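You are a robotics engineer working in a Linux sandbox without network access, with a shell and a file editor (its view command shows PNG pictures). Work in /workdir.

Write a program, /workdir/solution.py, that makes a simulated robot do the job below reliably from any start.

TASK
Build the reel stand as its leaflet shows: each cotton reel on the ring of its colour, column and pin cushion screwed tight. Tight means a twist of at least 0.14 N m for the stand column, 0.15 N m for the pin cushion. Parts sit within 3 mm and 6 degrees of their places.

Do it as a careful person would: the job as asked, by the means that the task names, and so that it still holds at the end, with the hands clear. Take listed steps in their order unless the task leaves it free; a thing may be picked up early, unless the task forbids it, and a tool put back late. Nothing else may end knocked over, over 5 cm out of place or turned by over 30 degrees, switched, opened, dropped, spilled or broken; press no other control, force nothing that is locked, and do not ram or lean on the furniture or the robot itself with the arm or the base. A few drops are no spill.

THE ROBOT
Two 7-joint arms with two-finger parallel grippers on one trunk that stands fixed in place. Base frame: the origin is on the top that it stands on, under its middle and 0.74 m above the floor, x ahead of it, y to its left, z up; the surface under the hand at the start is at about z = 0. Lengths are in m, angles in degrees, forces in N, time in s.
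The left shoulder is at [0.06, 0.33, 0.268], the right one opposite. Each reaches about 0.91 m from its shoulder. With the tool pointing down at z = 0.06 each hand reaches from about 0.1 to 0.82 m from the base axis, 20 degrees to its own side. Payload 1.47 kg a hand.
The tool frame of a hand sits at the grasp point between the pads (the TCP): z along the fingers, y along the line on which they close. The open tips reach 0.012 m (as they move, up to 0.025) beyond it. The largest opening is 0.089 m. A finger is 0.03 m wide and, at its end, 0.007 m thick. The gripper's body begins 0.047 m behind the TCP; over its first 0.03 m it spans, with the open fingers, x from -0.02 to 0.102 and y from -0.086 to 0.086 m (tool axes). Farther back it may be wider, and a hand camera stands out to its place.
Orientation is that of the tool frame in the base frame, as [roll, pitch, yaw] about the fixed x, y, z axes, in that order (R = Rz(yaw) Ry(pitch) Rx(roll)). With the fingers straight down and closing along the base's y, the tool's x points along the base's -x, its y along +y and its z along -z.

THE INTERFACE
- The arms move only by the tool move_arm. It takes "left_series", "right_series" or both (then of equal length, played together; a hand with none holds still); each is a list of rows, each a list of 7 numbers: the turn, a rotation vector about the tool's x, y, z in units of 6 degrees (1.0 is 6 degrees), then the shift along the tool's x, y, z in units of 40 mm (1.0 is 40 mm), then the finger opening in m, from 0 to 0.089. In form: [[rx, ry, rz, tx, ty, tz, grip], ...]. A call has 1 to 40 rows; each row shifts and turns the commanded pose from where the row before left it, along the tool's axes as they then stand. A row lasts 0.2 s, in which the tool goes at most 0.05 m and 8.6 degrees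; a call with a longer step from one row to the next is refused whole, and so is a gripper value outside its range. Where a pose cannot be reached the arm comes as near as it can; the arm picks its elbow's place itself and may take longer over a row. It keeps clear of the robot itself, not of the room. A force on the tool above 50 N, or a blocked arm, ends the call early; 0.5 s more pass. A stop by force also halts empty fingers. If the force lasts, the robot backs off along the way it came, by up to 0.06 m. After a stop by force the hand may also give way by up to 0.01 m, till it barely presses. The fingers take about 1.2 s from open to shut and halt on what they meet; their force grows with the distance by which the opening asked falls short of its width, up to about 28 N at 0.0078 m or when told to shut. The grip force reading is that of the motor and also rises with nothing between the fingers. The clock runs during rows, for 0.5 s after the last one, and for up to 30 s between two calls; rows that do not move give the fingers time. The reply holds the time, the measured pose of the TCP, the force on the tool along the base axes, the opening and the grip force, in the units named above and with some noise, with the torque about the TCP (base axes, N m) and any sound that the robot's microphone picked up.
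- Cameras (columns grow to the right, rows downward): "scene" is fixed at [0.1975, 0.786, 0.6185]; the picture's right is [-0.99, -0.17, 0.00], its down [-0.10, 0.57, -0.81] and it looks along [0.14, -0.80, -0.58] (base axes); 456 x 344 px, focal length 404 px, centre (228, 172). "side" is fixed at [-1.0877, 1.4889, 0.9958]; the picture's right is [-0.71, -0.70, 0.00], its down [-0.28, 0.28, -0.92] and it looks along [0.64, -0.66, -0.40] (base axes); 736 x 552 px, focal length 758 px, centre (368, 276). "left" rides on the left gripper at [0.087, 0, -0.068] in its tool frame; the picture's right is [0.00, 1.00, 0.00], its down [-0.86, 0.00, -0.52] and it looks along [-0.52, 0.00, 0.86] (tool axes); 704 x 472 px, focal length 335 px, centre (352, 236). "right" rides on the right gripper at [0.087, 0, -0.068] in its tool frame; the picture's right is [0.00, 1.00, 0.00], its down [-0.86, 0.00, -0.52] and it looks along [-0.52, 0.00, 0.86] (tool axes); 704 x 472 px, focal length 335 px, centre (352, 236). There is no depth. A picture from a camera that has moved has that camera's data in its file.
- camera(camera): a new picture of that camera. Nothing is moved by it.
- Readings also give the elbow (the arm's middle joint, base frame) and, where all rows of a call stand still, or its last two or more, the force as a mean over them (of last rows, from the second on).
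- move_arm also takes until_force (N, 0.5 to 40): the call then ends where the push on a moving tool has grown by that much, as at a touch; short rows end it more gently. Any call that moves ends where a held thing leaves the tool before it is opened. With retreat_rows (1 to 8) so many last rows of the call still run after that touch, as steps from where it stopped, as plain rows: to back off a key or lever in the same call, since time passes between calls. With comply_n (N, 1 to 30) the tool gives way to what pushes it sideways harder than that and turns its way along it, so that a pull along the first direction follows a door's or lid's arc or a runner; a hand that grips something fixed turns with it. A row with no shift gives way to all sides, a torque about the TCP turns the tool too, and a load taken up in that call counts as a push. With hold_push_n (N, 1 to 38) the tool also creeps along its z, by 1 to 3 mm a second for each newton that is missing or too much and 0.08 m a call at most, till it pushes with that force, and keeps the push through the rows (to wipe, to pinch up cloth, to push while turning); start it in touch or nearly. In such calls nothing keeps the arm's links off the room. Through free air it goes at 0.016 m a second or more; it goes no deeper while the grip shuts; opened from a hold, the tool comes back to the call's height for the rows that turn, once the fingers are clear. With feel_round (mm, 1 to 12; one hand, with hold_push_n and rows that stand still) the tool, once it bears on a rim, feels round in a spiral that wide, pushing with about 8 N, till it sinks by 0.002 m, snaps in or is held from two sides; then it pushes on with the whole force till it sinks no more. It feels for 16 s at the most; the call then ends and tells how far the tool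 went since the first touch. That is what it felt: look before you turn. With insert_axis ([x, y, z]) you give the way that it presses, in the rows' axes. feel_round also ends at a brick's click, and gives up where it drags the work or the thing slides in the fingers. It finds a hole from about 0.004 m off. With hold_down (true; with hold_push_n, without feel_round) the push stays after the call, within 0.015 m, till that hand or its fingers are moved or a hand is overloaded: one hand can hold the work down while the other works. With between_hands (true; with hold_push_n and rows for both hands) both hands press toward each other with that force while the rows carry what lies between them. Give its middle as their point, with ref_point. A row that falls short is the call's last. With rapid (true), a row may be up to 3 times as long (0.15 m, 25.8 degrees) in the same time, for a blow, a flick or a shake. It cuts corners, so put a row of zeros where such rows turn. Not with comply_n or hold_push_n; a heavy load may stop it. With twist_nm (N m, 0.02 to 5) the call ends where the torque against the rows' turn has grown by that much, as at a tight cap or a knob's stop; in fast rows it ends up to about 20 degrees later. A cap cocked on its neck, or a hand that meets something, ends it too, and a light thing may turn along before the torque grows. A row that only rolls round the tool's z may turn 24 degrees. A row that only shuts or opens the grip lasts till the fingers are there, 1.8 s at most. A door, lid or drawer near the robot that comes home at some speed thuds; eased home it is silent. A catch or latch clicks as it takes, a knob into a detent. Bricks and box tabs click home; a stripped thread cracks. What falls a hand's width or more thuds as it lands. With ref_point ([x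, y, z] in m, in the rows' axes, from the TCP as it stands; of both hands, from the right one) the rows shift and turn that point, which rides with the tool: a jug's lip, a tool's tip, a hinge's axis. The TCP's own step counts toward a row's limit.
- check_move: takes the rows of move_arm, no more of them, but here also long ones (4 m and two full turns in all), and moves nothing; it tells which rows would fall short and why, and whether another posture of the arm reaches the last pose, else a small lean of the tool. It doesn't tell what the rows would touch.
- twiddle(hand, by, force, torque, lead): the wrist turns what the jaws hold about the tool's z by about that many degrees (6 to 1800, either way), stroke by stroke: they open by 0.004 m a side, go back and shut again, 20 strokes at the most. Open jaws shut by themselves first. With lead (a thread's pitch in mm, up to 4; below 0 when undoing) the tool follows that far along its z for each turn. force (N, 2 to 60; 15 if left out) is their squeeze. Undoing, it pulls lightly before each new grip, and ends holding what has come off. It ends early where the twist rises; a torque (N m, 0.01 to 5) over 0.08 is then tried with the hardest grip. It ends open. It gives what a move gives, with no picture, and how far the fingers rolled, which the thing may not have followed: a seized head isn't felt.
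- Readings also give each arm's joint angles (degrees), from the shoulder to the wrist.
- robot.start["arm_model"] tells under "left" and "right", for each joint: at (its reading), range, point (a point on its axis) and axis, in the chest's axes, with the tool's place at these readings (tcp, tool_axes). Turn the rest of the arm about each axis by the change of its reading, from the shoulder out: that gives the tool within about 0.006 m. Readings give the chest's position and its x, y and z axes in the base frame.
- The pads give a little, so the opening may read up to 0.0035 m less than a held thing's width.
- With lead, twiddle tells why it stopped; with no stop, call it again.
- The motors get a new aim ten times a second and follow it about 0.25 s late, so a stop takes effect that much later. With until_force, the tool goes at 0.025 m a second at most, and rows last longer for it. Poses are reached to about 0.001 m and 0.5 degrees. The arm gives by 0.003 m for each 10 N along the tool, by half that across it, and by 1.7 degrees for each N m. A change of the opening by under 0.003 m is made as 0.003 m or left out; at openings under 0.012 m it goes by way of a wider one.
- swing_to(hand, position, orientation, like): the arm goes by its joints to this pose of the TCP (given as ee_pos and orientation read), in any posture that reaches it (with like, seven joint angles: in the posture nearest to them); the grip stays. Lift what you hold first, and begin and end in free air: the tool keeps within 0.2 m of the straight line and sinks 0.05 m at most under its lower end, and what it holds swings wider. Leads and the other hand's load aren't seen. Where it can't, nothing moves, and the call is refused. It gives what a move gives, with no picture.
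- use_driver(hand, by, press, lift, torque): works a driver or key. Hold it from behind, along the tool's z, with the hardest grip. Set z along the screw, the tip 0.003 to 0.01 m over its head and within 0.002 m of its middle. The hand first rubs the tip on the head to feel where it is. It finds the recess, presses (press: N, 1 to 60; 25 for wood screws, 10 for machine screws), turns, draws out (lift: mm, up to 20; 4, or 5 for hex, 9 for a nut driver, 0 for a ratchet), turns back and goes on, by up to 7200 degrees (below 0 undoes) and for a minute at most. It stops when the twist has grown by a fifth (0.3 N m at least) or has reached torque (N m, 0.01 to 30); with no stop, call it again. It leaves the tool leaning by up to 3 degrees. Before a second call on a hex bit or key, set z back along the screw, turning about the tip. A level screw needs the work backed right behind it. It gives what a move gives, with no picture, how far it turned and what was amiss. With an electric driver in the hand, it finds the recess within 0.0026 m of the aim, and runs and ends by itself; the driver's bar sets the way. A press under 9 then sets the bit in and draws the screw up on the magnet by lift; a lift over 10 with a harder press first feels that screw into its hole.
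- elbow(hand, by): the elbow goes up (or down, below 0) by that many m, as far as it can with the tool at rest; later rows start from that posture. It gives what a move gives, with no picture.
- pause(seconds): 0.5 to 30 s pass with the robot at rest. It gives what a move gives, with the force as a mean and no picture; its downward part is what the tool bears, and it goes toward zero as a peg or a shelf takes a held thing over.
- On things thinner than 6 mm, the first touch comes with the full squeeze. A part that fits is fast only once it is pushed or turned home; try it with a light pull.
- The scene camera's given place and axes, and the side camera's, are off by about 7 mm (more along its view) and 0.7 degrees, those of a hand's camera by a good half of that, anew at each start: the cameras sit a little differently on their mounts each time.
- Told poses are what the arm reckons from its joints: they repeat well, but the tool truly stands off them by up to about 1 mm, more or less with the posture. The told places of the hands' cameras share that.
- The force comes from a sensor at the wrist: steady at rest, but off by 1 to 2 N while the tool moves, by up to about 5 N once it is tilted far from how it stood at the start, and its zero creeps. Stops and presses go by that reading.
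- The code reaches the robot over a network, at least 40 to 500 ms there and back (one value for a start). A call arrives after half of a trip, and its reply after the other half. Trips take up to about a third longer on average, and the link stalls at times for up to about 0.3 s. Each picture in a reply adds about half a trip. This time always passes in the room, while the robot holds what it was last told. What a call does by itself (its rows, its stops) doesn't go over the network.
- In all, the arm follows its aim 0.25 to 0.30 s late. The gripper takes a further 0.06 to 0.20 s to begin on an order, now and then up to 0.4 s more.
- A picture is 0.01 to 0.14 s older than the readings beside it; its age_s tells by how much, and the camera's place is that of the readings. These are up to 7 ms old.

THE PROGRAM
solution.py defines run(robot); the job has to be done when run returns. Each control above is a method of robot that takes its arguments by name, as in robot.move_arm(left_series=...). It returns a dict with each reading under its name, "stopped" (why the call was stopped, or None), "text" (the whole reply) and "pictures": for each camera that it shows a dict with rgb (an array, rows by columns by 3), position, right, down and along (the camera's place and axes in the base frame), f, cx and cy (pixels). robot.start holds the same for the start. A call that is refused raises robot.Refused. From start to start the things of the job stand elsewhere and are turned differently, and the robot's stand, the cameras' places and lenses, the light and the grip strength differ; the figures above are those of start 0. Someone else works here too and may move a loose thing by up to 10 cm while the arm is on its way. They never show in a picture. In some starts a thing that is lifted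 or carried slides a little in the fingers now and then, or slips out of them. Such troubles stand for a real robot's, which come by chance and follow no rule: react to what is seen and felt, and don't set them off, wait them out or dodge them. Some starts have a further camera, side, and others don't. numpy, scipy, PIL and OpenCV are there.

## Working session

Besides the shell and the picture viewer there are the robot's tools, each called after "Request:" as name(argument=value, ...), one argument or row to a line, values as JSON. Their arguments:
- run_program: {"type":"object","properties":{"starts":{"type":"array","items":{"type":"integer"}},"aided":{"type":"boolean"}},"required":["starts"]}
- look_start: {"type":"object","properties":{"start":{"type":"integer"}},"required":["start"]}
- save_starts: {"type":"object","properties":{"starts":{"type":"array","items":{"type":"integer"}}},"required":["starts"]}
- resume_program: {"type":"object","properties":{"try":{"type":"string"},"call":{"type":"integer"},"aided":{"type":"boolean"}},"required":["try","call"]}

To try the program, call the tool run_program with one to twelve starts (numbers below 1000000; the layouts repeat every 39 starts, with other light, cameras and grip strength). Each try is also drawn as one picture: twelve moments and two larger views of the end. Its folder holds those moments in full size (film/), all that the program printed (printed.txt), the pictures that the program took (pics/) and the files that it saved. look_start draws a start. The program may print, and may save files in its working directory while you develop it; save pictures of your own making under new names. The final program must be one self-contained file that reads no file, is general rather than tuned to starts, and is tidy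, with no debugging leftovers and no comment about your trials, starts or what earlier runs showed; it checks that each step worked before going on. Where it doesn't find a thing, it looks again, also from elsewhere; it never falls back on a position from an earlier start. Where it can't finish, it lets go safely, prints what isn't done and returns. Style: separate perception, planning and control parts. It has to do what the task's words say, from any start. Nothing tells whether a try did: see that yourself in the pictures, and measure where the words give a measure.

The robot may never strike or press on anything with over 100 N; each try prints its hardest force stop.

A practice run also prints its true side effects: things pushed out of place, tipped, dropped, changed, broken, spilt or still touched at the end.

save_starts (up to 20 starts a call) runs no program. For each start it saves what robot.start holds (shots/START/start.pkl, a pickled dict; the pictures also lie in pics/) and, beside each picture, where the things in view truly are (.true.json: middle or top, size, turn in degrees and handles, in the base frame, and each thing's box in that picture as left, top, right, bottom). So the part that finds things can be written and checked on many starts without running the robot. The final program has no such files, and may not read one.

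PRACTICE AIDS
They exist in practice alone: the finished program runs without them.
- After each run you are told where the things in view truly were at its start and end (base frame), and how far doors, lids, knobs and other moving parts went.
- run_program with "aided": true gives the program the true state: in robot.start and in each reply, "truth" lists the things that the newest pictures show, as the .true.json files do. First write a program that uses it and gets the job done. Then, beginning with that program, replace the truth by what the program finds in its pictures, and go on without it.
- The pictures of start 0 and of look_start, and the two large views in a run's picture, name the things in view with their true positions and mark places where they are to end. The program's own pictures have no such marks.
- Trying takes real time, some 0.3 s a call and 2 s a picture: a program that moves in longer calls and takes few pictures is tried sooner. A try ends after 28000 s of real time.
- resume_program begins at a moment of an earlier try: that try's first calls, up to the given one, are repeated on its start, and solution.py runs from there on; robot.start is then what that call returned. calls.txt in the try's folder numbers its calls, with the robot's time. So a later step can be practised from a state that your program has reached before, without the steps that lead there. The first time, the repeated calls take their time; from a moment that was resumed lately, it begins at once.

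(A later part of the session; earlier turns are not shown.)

View /workdir/v.png

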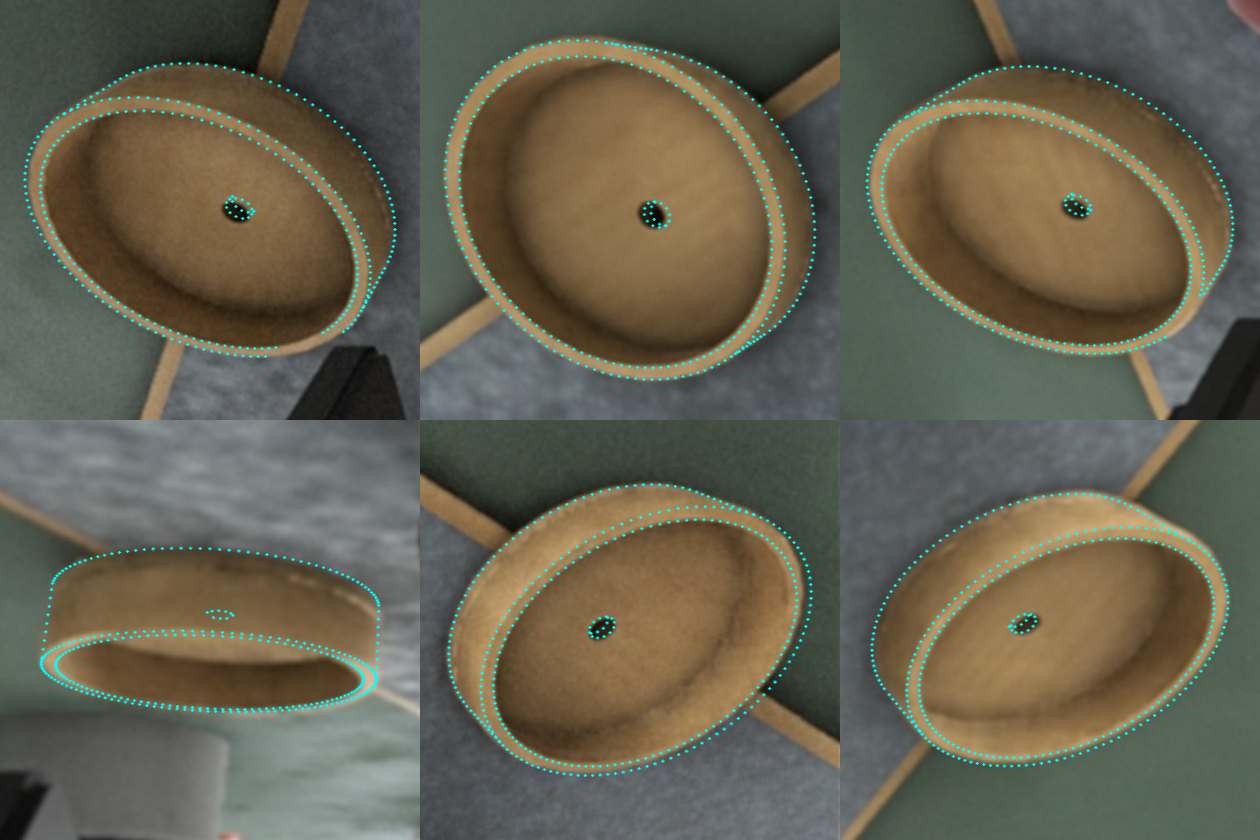

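```bash
cd /workdir && ls -la . src exp && wc -l src/*.py && cat build.sh
```

```text
.:
total 30388
drwxr-xr-x  9 agent agent     4096 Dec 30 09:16 .
drwxr-xr-x 22 root  root      4096 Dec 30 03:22 ..
-rw-r--r--  1 agent agent 20942358 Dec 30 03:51 O006.pkl
-rw-r--r--  1 agent agent  2304263 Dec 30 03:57 S.pkl
drwxr-xr-x  2 agent agent     4096 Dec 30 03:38 __pycache__
-rwxr-xr-x  1 agent agent      301 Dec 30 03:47 build.sh
-rw-r--r--  1 agent agent     2546 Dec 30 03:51 cal0.py
-rw-r--r--  1 agent agent     2175 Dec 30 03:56 col1.py
-rw-r--r--  1 agent agent      857 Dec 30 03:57 col2.py
-rw-r--r--  1 agent agent      477 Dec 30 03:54 data.py
-rw-r--r--  1 agent agent     1442 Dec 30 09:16 dbg_way.py
-rw-r--r--  1 agent agent     2052 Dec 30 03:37 dev0.py
-rw-r--r--  1 agent agent     3703 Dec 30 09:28 dry.py
drwxr-xr-x  2 agent agent     4096 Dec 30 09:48 exp
-rw-r--r--  1 agent agent     2000 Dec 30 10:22 lib.py
-rw-r--r--  1 agent agent      495 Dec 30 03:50 m1.py
-rw-r--r--  1 agent agent     1408 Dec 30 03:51 m2.py
-rw-r--r--  1 agent agent     1240 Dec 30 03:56 m3.py
-rw-r--r--  1 agent agent     1482 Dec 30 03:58 m4.py
-rw-r--r--  1 agent agent  5273909 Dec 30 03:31 m_scene.png
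drwxr-xr-x  2 agent agent     4096 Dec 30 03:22 pics
drwxr-xr-x 19 agent agent     4096 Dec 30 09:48 runs
drwxr-xr-x 42 agent agent     4096 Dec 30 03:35 shots
-rw-r--r--  1 agent agent   121518 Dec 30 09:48 solution.py
drwxr-xr-x  2 agent agent     4096 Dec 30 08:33 src
drwxr-xr-x  3 agent agent     4096 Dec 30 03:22 start0
-rw-r--r--  1 agent agent     2152 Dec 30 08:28 t_find.py
-rw-r--r--  1 agent agent      732 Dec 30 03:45 t_kin.py
-rw-r--r--  1 agent agent      841 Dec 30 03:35 tab.py
-rw-r--r--  1 agent agent  1002376 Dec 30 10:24 v.png
-rw-r--r--  1 agent agent  1344342 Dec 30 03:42 v2.png
-rw-r--r--  1 agent agent     1681 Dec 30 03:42 vis.py
-rw-r--r--  1 agent agent      232 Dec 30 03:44 x005.npy
-rw-r--r--  1 agent agent      405 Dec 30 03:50 x006.pkl

exp:
total 44
drwxr-xr-x 2 agent agent 4096 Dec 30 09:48 .
drwxr-xr-x 9 agent agent 4096 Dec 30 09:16 ..
-rw-r--r-- 1 agent agent 1914 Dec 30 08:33 common.py
-rw-r--r-- 1 agent agent 2209 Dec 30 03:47 e1.py
-rw-r--r-- 1 agent agent 1243 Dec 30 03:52 e2.py
-rw-r--r-- 1 agent agent 2452 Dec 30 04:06 e3.py
-rw-r--r-- 1 agent agent  789 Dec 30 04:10 e4.py
-rw-r--r-- 1 agent agent  508 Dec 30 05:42 e5.py
-rw-r--r-- 1 agent agent 3691 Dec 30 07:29 e6.py
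-rw-r--r-- 1 agent agent 4788 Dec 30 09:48 log.py

src:
total 148
drwxr-xr-x 2 agent agent  4096 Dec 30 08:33 .
drwxr-xr-x 9 agent agent  4096 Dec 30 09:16 ..
-rw-r--r-- 1 agent agent  3284 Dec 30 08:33 a_base.py
-rw-r--r-- 1 agent agent  1945 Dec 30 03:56 b0_hand.py
-rw-r--r-- 1 agent agent 11793 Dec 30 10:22 b1_model.py
-rw-r--r-- 1 agent agent  6852 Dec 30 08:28 c0_view.py
-rw-r--r-- 1 agent agent  9819 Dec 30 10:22 c1_edges.py
-rw-r--r-- 1 agent agent  7820 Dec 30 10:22 c2_find.py
-rw-r--r-- 1 agent agent 12061 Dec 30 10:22 c3_parts.py
-rw-r--r-- 1 agent agent  5316 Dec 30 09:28 d_kin.py
-rw-r--r-- 1 agent agent  9355 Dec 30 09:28 e1_plan.py
-rw-r--r-- 1 agent agent 17334 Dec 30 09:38 e2_grasp.py
-rw-r--r-- 1 agent agent  4920 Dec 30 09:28 f_arm.py
-rw-r--r-- 1 agent agent 12080 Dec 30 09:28 g_look.py
-rw-r--r-- 1 agent agent  9360 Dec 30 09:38 h_handle.py
-rw-r--r-- 1 agent agent  4342 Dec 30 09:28 i_build.py
   101 src/a_base.py
    46 src/b0_hand.py
   268 src/b1_model.py
   148 src/c0_view.py
   191 src/c1_edges.py
   149 src/c2_find.py
   208 src/c3_parts.py
    97 src/d_kin.py
   173 src/e1_plan.py
   311 src/e2_grasp.py
   111 src/f_arm.py
   243 src/g_look.py
   196 src/h_handle.py
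   104 src/i_build.py
  2346 total
#!/bin/bash
# usage: build.sh [exp file]   -> solution.py
cd /workdir
{ first=1; for f in src/*.py; do [ $first = 1 ] || printf '\n\n'; first=0; cat $f; done; if [ -n "$1" ]; then printf '\n\n'; cat exp/common.py "$@"; fi; } > solution.py
python3 -c "import ast;ast.parse(open('solution.py').read())"
```

```bash
cd /workdir && cat src/a_base.py src/b0_hand.py src/b1_model.py
```

```text
"""Build the reel stand as its leaflet shows."""
from contextlib import suppress
from dataclasses import dataclass, field, replace
from itertools import islice

import cv2
import numpy as np
from scipy import ndimage
from scipy.sparse.csgraph import dijkstra
from scipy.spatial.transform import Rotation

# =============================================================================
# Geometry. Poses are 4 x 4 matrices; lengths in m, angles in degrees.
# =============================================================================

MM = 0.001
EX, EY, UP = np.eye(3)
HANDS = ("left", "right")


def unit(v):
    v = np.asarray(v, float)
    return v / np.maximum(np.linalg.norm(v, axis=-1, keepdims=True), 1e-12)


def turn(axis, degrees):
    return Rotation.from_rotvec(unit(axis) * np.radians(degrees)).as_matrix()


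def heading(degrees):
    return np.array([np.cos(np.radians(degrees)), np.sin(np.radians(degrees)), 0.0])


def bearing(v):
    return float(np.degrees(np.arctan2(v[1], v[0])))


def angle_between(a, b):
    return float(np.degrees(np.arccos(np.clip(unit(a) @ unit(b), -1, 1))))


def pose(position=(0, 0, 0), rotation=np.eye(3)):
    matrix = np.eye(4)
    matrix[:3, :3], matrix[:3, 3] = rotation, position
    return matrix


def inverse(matrix):
    return pose(-matrix[:3, :3].T @ matrix[:3, 3], matrix[:3, :3].T)


def carry(matrix, points):
    """The points of a frame, as seen from the frame in which its pose is given."""
    return np.asarray(points) @ matrix[:3, :3].T + matrix[:3, 3]


def shifted(matrix, offset):
    return pose(matrix[:3, 3] + offset, matrix[:3, :3])


def nudged(matrix, step):
    """The pose after a small shift and turn (radians), both in its own axes."""
    return matrix @ pose(step[:3], Rotation.from_rotvec(step[3:]).as_matrix())


def axes_along(z_axis, x_hint=EX):
    z_axis = unit(z_axis)
    if abs(z_axis @ unit(x_hint)) > 0.99:
        x_hint = UP if abs(z_axis[2]) < 0.7 else EY
    y_axis = unit(np.cross(z_axis, x_hint))
    return np.column_stack([np.cross(y_axis, z_axis), y_axis, z_axis])


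def between(first, second, share):
    rotvec = Rotation.from_matrix(first[:3, :3].T @ second[:3, :3]).as_rotvec()
    return pose(first[:3, 3] + share * (second[:3, 3] - first[:3, 3]),
                first[:3, :3] @ Rotation.from_rotvec(share * rotvec).as_matrix())


def separation(first, second):
    """Distance and angle between two poses."""
    angle = Rotation.from_matrix(first[:3, :3].T @ second[:3, :3]).magnitude()
    return float(np.linalg.norm(first[:3, 3] - second[:3, 3])), float(np.degrees(angle))


def grid(*axes):
    return np.stack(np.meshgrid(*axes, indexing="ij"), -1).reshape(-1, len(axes))


def ray_hits_box(start, ends, low, high):
    run = ends - start
    run = np.where(np.abs(run) < 1e-9, 1e-9, run)
    first, second = (low - start) / run, (high - start) / run
    enters, leaves = np.minimum(first, second).max(-1), np.maximum(first, second).min(-1)
    return (enters < leaves) & (enters < 1) & (leaves > 0)


def rod_distance(points, start, end, radius):
    start, along = np.asarray(start), np.subtract(end, start)
    share = np.clip((points - start) @ along / (along @ along), 0, 1)
    return np.linalg.norm(points - start - share[..., None] * along, axis=-1) - radius
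# =============================================================================
# The hand, in its tool frame
# =============================================================================

WIDE_OPEN = 0.089
CAMERA_MOUNT = pose([0.087, 0, -0.068], np.column_stack([
    [0, 1, 0], unit([-0.8562, 0, -0.5166]), unit([-0.5166, 0, 0.8562])]))


def fingertip_reach(opening):
    """How far the tips stand beyond the TCP; they swing on 55 mm links."""
    sideways = 0.0355 - (WIDE_OPEN - opening) / 2
    return float(np.sqrt(0.055 ** 2 - sideways ** 2) - 0.030)


def spheres(centres, radius):
    centres = np.asarray(centres, float).reshape(-1, 3)
    return np.column_stack([centres, np.full(len(centres), radius)])


PALM = MM * np.vstack([
    spheres(grid([-15, 15], [-40, -20, 0, 20, 40], [-58, -78]), 13),
    spheres(grid([-14, 14], [-28, 0, 28], [-100, -135]), 26),
    spheres([0, 0, -175], 48),
    spheres(grid([-47], [-14, 0, 14], [-92, -113]), 15),
    spheres(grid([92], [-6, 6], [-82]), 21),
    spheres(np.linspace([45, 0, -118], [75, 0, -95], 3), 11)])


def finger_spheres(opening):
    across = np.linspace(-12, 12, 5)
    one = np.vstack([spheres(grid(across, [3.5], [-3, -8]), 3.5),
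                     spheres(grid(across * 0.75, [6.5], [-17, -25, -33, -40]), 7),
                     spheres(grid([-6, 6], [11], [-48]), 10),
                     spheres(grid([0], [22], [-62]), 13),
                     spheres(grid([0], [36], [-74]), 11)]) * MM
    one[:, :3] += [0, opening / 2, fingertip_reach(opening)]
    return np.vstack([one, one * [1, -1, 1, 1]])


def finger_boxes(opening):
    """Opposite corners of the boxes that hide things from the hand's camera."""
    for low, high in (([-16, 0.3, -44], [16, 15, 1.5]), ([-16, 2, -85], [16, 50, -38])):
        corners = np.array([low, high]) * MM + [0, opening / 2, fingertip_reach(opening)]
        yield corners
        yield np.sort(corners * [1, -1, 1], axis=0)
# =============================================================================
# The things of the job. Each turned part has its origin in the middle of its
# underside, with z toward the end that is up in the finished stand.
# =============================================================================

COLOURS = ("red", "yellow", "green", "blue", "purple")


class Shape:
    """A turned body, from its outline: (radius, height, material up to the next point) in mm."""

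    CELL, BORDER = 0.25 * MM, 12 * MM

    def __init__(self, outline):
        self.outline = np.array([point[:2] for point in outline], float) * MM
        self.materials = [point[2] for point in outline]
        self.runs = np.roll(self.outline, -1, 0) - self.outline
        self.normals = unit(self.runs @ [[0, -1], [1, 0]])
        self.radius, self.height = self.outline.max(0)
        self.middle = np.array([0, 0, self.height / 2])
        self.bound = float(np.hypot(self.radius, self.height / 2))
        size = np.ceil((self.outline.max(0) + [self.BORDER, 2 * self.BORDER]) / self.CELL).astype(int)
        solid = np.zeros(size[::-1], np.uint8)
        cv2.fillPoly(solid, [np.round(16 * (self.outline + [0, self.BORDER]) / self.CELL).astype(np.int32)],
                     1, shift=4)
        self.field = self.CELL * (ndimage.distance_transform_edt(1 - solid) - ndimage.distance_transform_edt(solid)
                                  + solid)

    def distance(self, points):
        """Signed distance of points, given in the part's frame, from its surface."""
        flat = np.stack([points[..., 2] + self.BORDER, np.hypot(points[..., 0], points[..., 1])], -1) / self.CELL
        cells = np.clip(flat, 0, np.array(self.field.shape) - 1)
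        beyond = np.linalg.norm(flat - cells, axis=-1) * self.CELL
        cells = np.round(cells).astype(int)
        near = self.field[cells[..., 0], cells[..., 1]]
        return np.where(beyond > 0, np.maximum(near, 0.7 * near + beyond), near)

    def rings(self, count=12):
        """Points round every corner of the outline."""
        around = np.array([heading(a) for a in np.linspace(0, 360, count, endpoint=False)])
        return np.vstack([r * around + h * UP for r, h in self.outline if r > 0])


SHAPES = {
    "foot": Shape([(0, 0, "dark"), (76, 0, "dark"), (76, 26, "dark"), (4, 26, "yellow"), (4, 40, "yellow"),
                   (0, 40, "yellow")]),
    "peg": Shape([(0, 0, "wood"), (5.5, 0, "wood"), (5.5, 13, "wood"), (4, 15, "wood"), (0, 15, "wood")]),
    "column": Shape([(0, 14, "hole"), (4, 14, "hole"), (4, 0, "dark"), (16.7, 0, "dark"), (16.7, 7, "dark"),
                     (13.7, 12.5, "dark"), (13.7, 80, "dark"), (14.7, 89, "dark"), (14.7, 95, "dark"), (3, 95, "yellow"),
                     (3, 107.5, "yellow"), (1.8, 109, "yellow"), (0, 109, "yellow")]),
    "pin": Shape([(0, 0, "wood"), (2.8, 0, "wood"), (4, 1.8, "wood"), (4, 70.2, "wood"), (2.8, 72, "wood"),
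                  (0, 72, "wood")]),
    "reel": Shape([(4.6, 0, "wood"), (14.8, 0, "wood"), (14.8, 4.6, "thread"), (14.2, 5.6, "thread"),
                   (14.2, 38.4, "thread"), (14.8, 39.4, "wood"), (14.8, 44, "wood"), (4.6, 44, "hole")]),
    "thimble": Shape([(0, 17, "hole"), (6.5, 17, "hole"), (6.5, 0, "grey"), (9.5, 0, "grey"), (9.5, 1.5, "grey"),
                      (8.9, 3.5, "grey"), (8.3, 17.5, "grey"), (5, 22, "grey"), (0, 22, "grey")]),
    "dish": Shape([(3.3, 0, "wood"), (39.8, 0, "wood"), (39.8, 19, "wood"), (36.6, 19, "wood"), (36, 3, "wood"),
                   (3.3, 3, "hole")]),
    "cushion": Shape([(0, 12, "hole"), (3, 12, "hole"), (3, 0, "dark"), (11.5, 0, "dark"), (11.5, 20, "dark"),
                      (23.3, 28, "dark"), (23.3, 32.5, "red"), (25.4, 39, "red"), (24.6, 45, "red"),
                      (20, 51.5, "red"), (11, 55.8, "red"), (0, 57, "red")]),
}

FOOT_TOP, COLUMN_BODY = 26 * MM, 95 * MM
RING_CIRCLE, RING_RADIUS = 54 * MM, 18.6 * MM
RING_BEARINGS = {"green": 0, "yellow": 60, "red": 120, "purple": 240, "blue": 300}
PEG_BEARING = 180
BOARD_SIZE = np.array([0.28, 0.64, 0.009])
BLOCK_SIZE = np.array([0.04, 0.20, 0.024])
LEAFLET_SIZE = np.array([0.193, 0.42, 0.265])
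LEAFLET_LEAN = 0.153
LEAFLET_FACE = np.array([[0, -0.21, 0.003], [0, 0.21, 0.003], [LEAFLET_LEAN, 0.21, 0.265], [LEAFLET_LEAN, -0.21, 0.265]])
LEAFLET_NORMAL = unit([-LEAFLET_SIZE[2], 0, LEAFLET_LEAN])
BOARD_FRAME = 6 * MM
PIN_SPACING, PIN_DEPTH_IN_BLOCK = 40 * MM, 20 * MM


@dataclass(frozen=True)
class Fitting:
    """How a kind of part goes onto the stand; heights are those of its underside."""
    seat: float  # above the foot's top, when it is home
    entry: float  # above its seat, where it first meets its mate
    thread: float = 0.0  # above its seat, where its thread begins
    pitch: float = 0.0


# In the order of the leaflet.
FITTINGS = {
    "column": Fitting(0, 14 * MM, 5 * MM, 1.25 * MM),
    "pin": Fitting(-18 * MM, 18 * MM),
    "reel": Fitting(0, 54 * MM),
    "thimble": Fitting(0, 15 * MM),
    "dish": Fitting(COLUMN_BODY, 14 * MM),
    "cushion": Fitting(COLUMN_BODY + 3 * MM, 11 * MM, 6 * MM, 1.0 * MM),
}
TIGHT = 0.24  # N m; well above the 0.14 and 0.15 that are asked for


def ring_place(colour):
    """The middle of a coloured ring in the foot's frame."""
    return RING_CIRCLE * heading(RING_BEARINGS[colour]) + FOOT_TOP * UP


@dataclass(eq=False)
class Part:
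    """A part; a pin's colour is that of the ring that it is meant for."""
    kind: str
    pose: np.ndarray
    colour: str = ""
    fitted: bool = False

    @property
    def name(self):
        return f"pin for the {self.colour} ring" if self.kind == "pin" else f"{self.colour} {self.kind}".strip()

    @property
    def seat(self):
        """Its place in the foot's frame."""
        if self.kind in ("peg", "thimble"):
            return pose(RING_CIRCLE * heading(PEG_BEARING) + FOOT_TOP * UP)
        return pose((ring_place(self.colour) if self.colour else FOOT_TOP * UP) + FITTINGS[self.kind].seat * UP)

    @property
    def shape(self):
        return SHAPES[self.kind]

    @property
    def materials(self):
        return [self.colour if name == "thread" else name for name in self.shape.materials]

    @property
    def axis(self):
        return self.pose[:3, 2]

    @property
    def middle(self):
        return carry(self.pose, self.shape.middle)

    @property
    def tilt(self):
        return angle_between(self.axis, UP)

    def at(self, height):
        return self.pose[:3, 3] + height * self.axis

    def distance(self, points):
        return self.shape.distance(carry(inverse(self.pose), points))

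    def hull(self):
        return carry(self.pose, self.shape.rings(16))

    def hides(self, eye, points):
        """Which points lie behind the part for the eye."""
        ranges = np.linalg.norm(points - eye, axis=1)
        rays, offset, bound = (points - eye) / ranges[:, None], self.middle - eye, self.shape.bound
        nearest = rays @ offset
        near = (offset @ offset - nearest ** 2 < bound ** 2) & (nearest - bound < ranges)
        if near.any():
            depths = np.minimum(nearest[near, None] + np.linspace(-bound, bound, 24), ranges[near, None] - 3 * MM)
            near[near] = self.distance(eye + depths[..., None] * rays[near, None]).min(1) < 0.5 * MM
        return near


def box_distance(points, half):
    over = np.abs(points) - half
    return np.linalg.norm(np.maximum(over, 0), axis=-1) + np.minimum(over.max(-1), 0)


@dataclass(eq=False)
class Box:
    """A box with its origin in the middle of its underside."""
    pose: np.ndarray
    size: np.ndarray

    def distance(self, points):
        return box_distance(carry(inverse(self.pose), points) - self.size * UP / 2, self.size / 2)

    def hull(self):
        return carry(self.pose, self.size * grid([-0.5, 0.5], [-0.5, 0.5], [0, 1]))

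    def hides(self, eye, points):
        to_box = inverse(self.pose)
        return ray_hits_box(carry(to_box, eye), carry(to_box, points), self.size * [-0.5, -0.5, 0] + MM,
                            self.size * [0.5, 0.5, 1] - MM)


@dataclass(eq=False)
class Leaflet:
    """The easel, with its origin in the middle of its front edge and x toward its back."""
    pose: np.ndarray

    def distance(self, points):
        local = carry(inverse(self.pose), points)
        return np.maximum(box_distance(local - LEAFLET_SIZE * [0.5, 0, 0.5], LEAFLET_SIZE / 2), local @ LEAFLET_NORMAL)

    def hull(self):
        return carry(self.pose, np.vstack([np.linspace(LEAFLET_FACE[0], LEAFLET_FACE[3], 9),
                                           np.linspace(LEAFLET_FACE[1], LEAFLET_FACE[2], 9),
                                           LEAFLET_FACE[:2] + LEAFLET_SIZE[0] * EX]))

    def hides(self, eye, points):
        start, ends = carry(inverse(self.pose), eye), carry(inverse(self.pose), points)
        before, behind = start @ LEAFLET_NORMAL, np.minimum(ends @ LEAFLET_NORMAL, 0)
        crossing = start + (before / (before - behind))[:, None] * (ends - start)
        return (behind < 0) & (abs(crossing[:, 1]) < LEAFLET_SIZE[1] / 2) & (crossing[:, 2] < LEAFLET_SIZE[2])


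@dataclass(eq=False)
class Scene:
    """All that is known of the table."""
    board: Box = None
    block: Box = None
    leaflet: Leaflet = None
    foot: Part = None
    parts: list = field(default_factory=list)

    def things(self, but=()):
        """All that stands on the table or the board."""
        return [thing for thing in (self.block, self.leaflet, self.foot, *self.parts) if thing and thing not in but]

    def all(self, kind):
        return [part for part in self.parts if part.kind == kind]

    def stand(self):
        """The foot and what is on it already."""
        return [self.foot] + [part for part in self.parts if part.fitted]

    def seat(self, part, raised=0.0):
        return self.foot.pose @ shifted(part.seat, raised * UP)

    def move_foot(self, place):
        self.foot.pose = place
        for part in self.stand()[1:]:
            part.pose = self.seat(part)

    def pin_places(self):
        """Where pins stand in their block."""
        return [self.block.pose @ pose([0, k * PIN_SPACING, BLOCK_SIZE[2] - PIN_DEPTH_IN_BLOCK]) for k in range(-2, 3)]

    def frame(self):
        """The four strips of the board's wooden frame."""
        length, width, height = BOARD_SIZE
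        return [Box(self.board.pose @ pose(side * (BOARD_SIZE - BOARD_FRAME) / 2 * across), np.array(size))
                for across, size in ((EX, (BOARD_FRAME, width, height)), (EY, (length, BOARD_FRAME, height)))
                for side in (-1, 1)]

    def stored(self, part):
        """Whether the part is a pin that stands in the block."""
        return part.kind == "pin" and part.tilt < 10 and self.block.distance(part.at(5 * MM)) < 0

    def inside_board(self, points):
        """How far the points lie inside the board's edge, seen from above."""
        return -box_distance(carry(inverse(self.board.pose), points)[..., :2], BOARD_SIZE[:2] / 2)

    def likelihood(self, points):
        """Parts are mostly on the board or close by."""
        return np.clip(1.3 + 2.5 * self.inside_board(points), 0.5, 1)

    def levelled(self, place):
        """The foot's pose if it lies flat there."""
        return pose([*place[:2, 3], BOARD_SIZE[2] * (self.inside_board(place[:3, 3]) > 0)], axes_along(UP, place[:3, 0]))

    def floor(self, points):
        """Height of the table, the board or the foot under the points."""
        on_board = (np.abs(carry(inverse(self.board.pose), points)[..., :2]) < BOARD_SIZE[:2] / 2).all(-1)
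        top = self.foot.at(FOOT_TOP)
        on_foot = ((points[..., :2] - top[:2]) ** 2).sum(-1) < (self.foot.shape.radius - 2 * MM) ** 2
        return np.where(on_foot, top[2], on_board * BOARD_SIZE[2])
```

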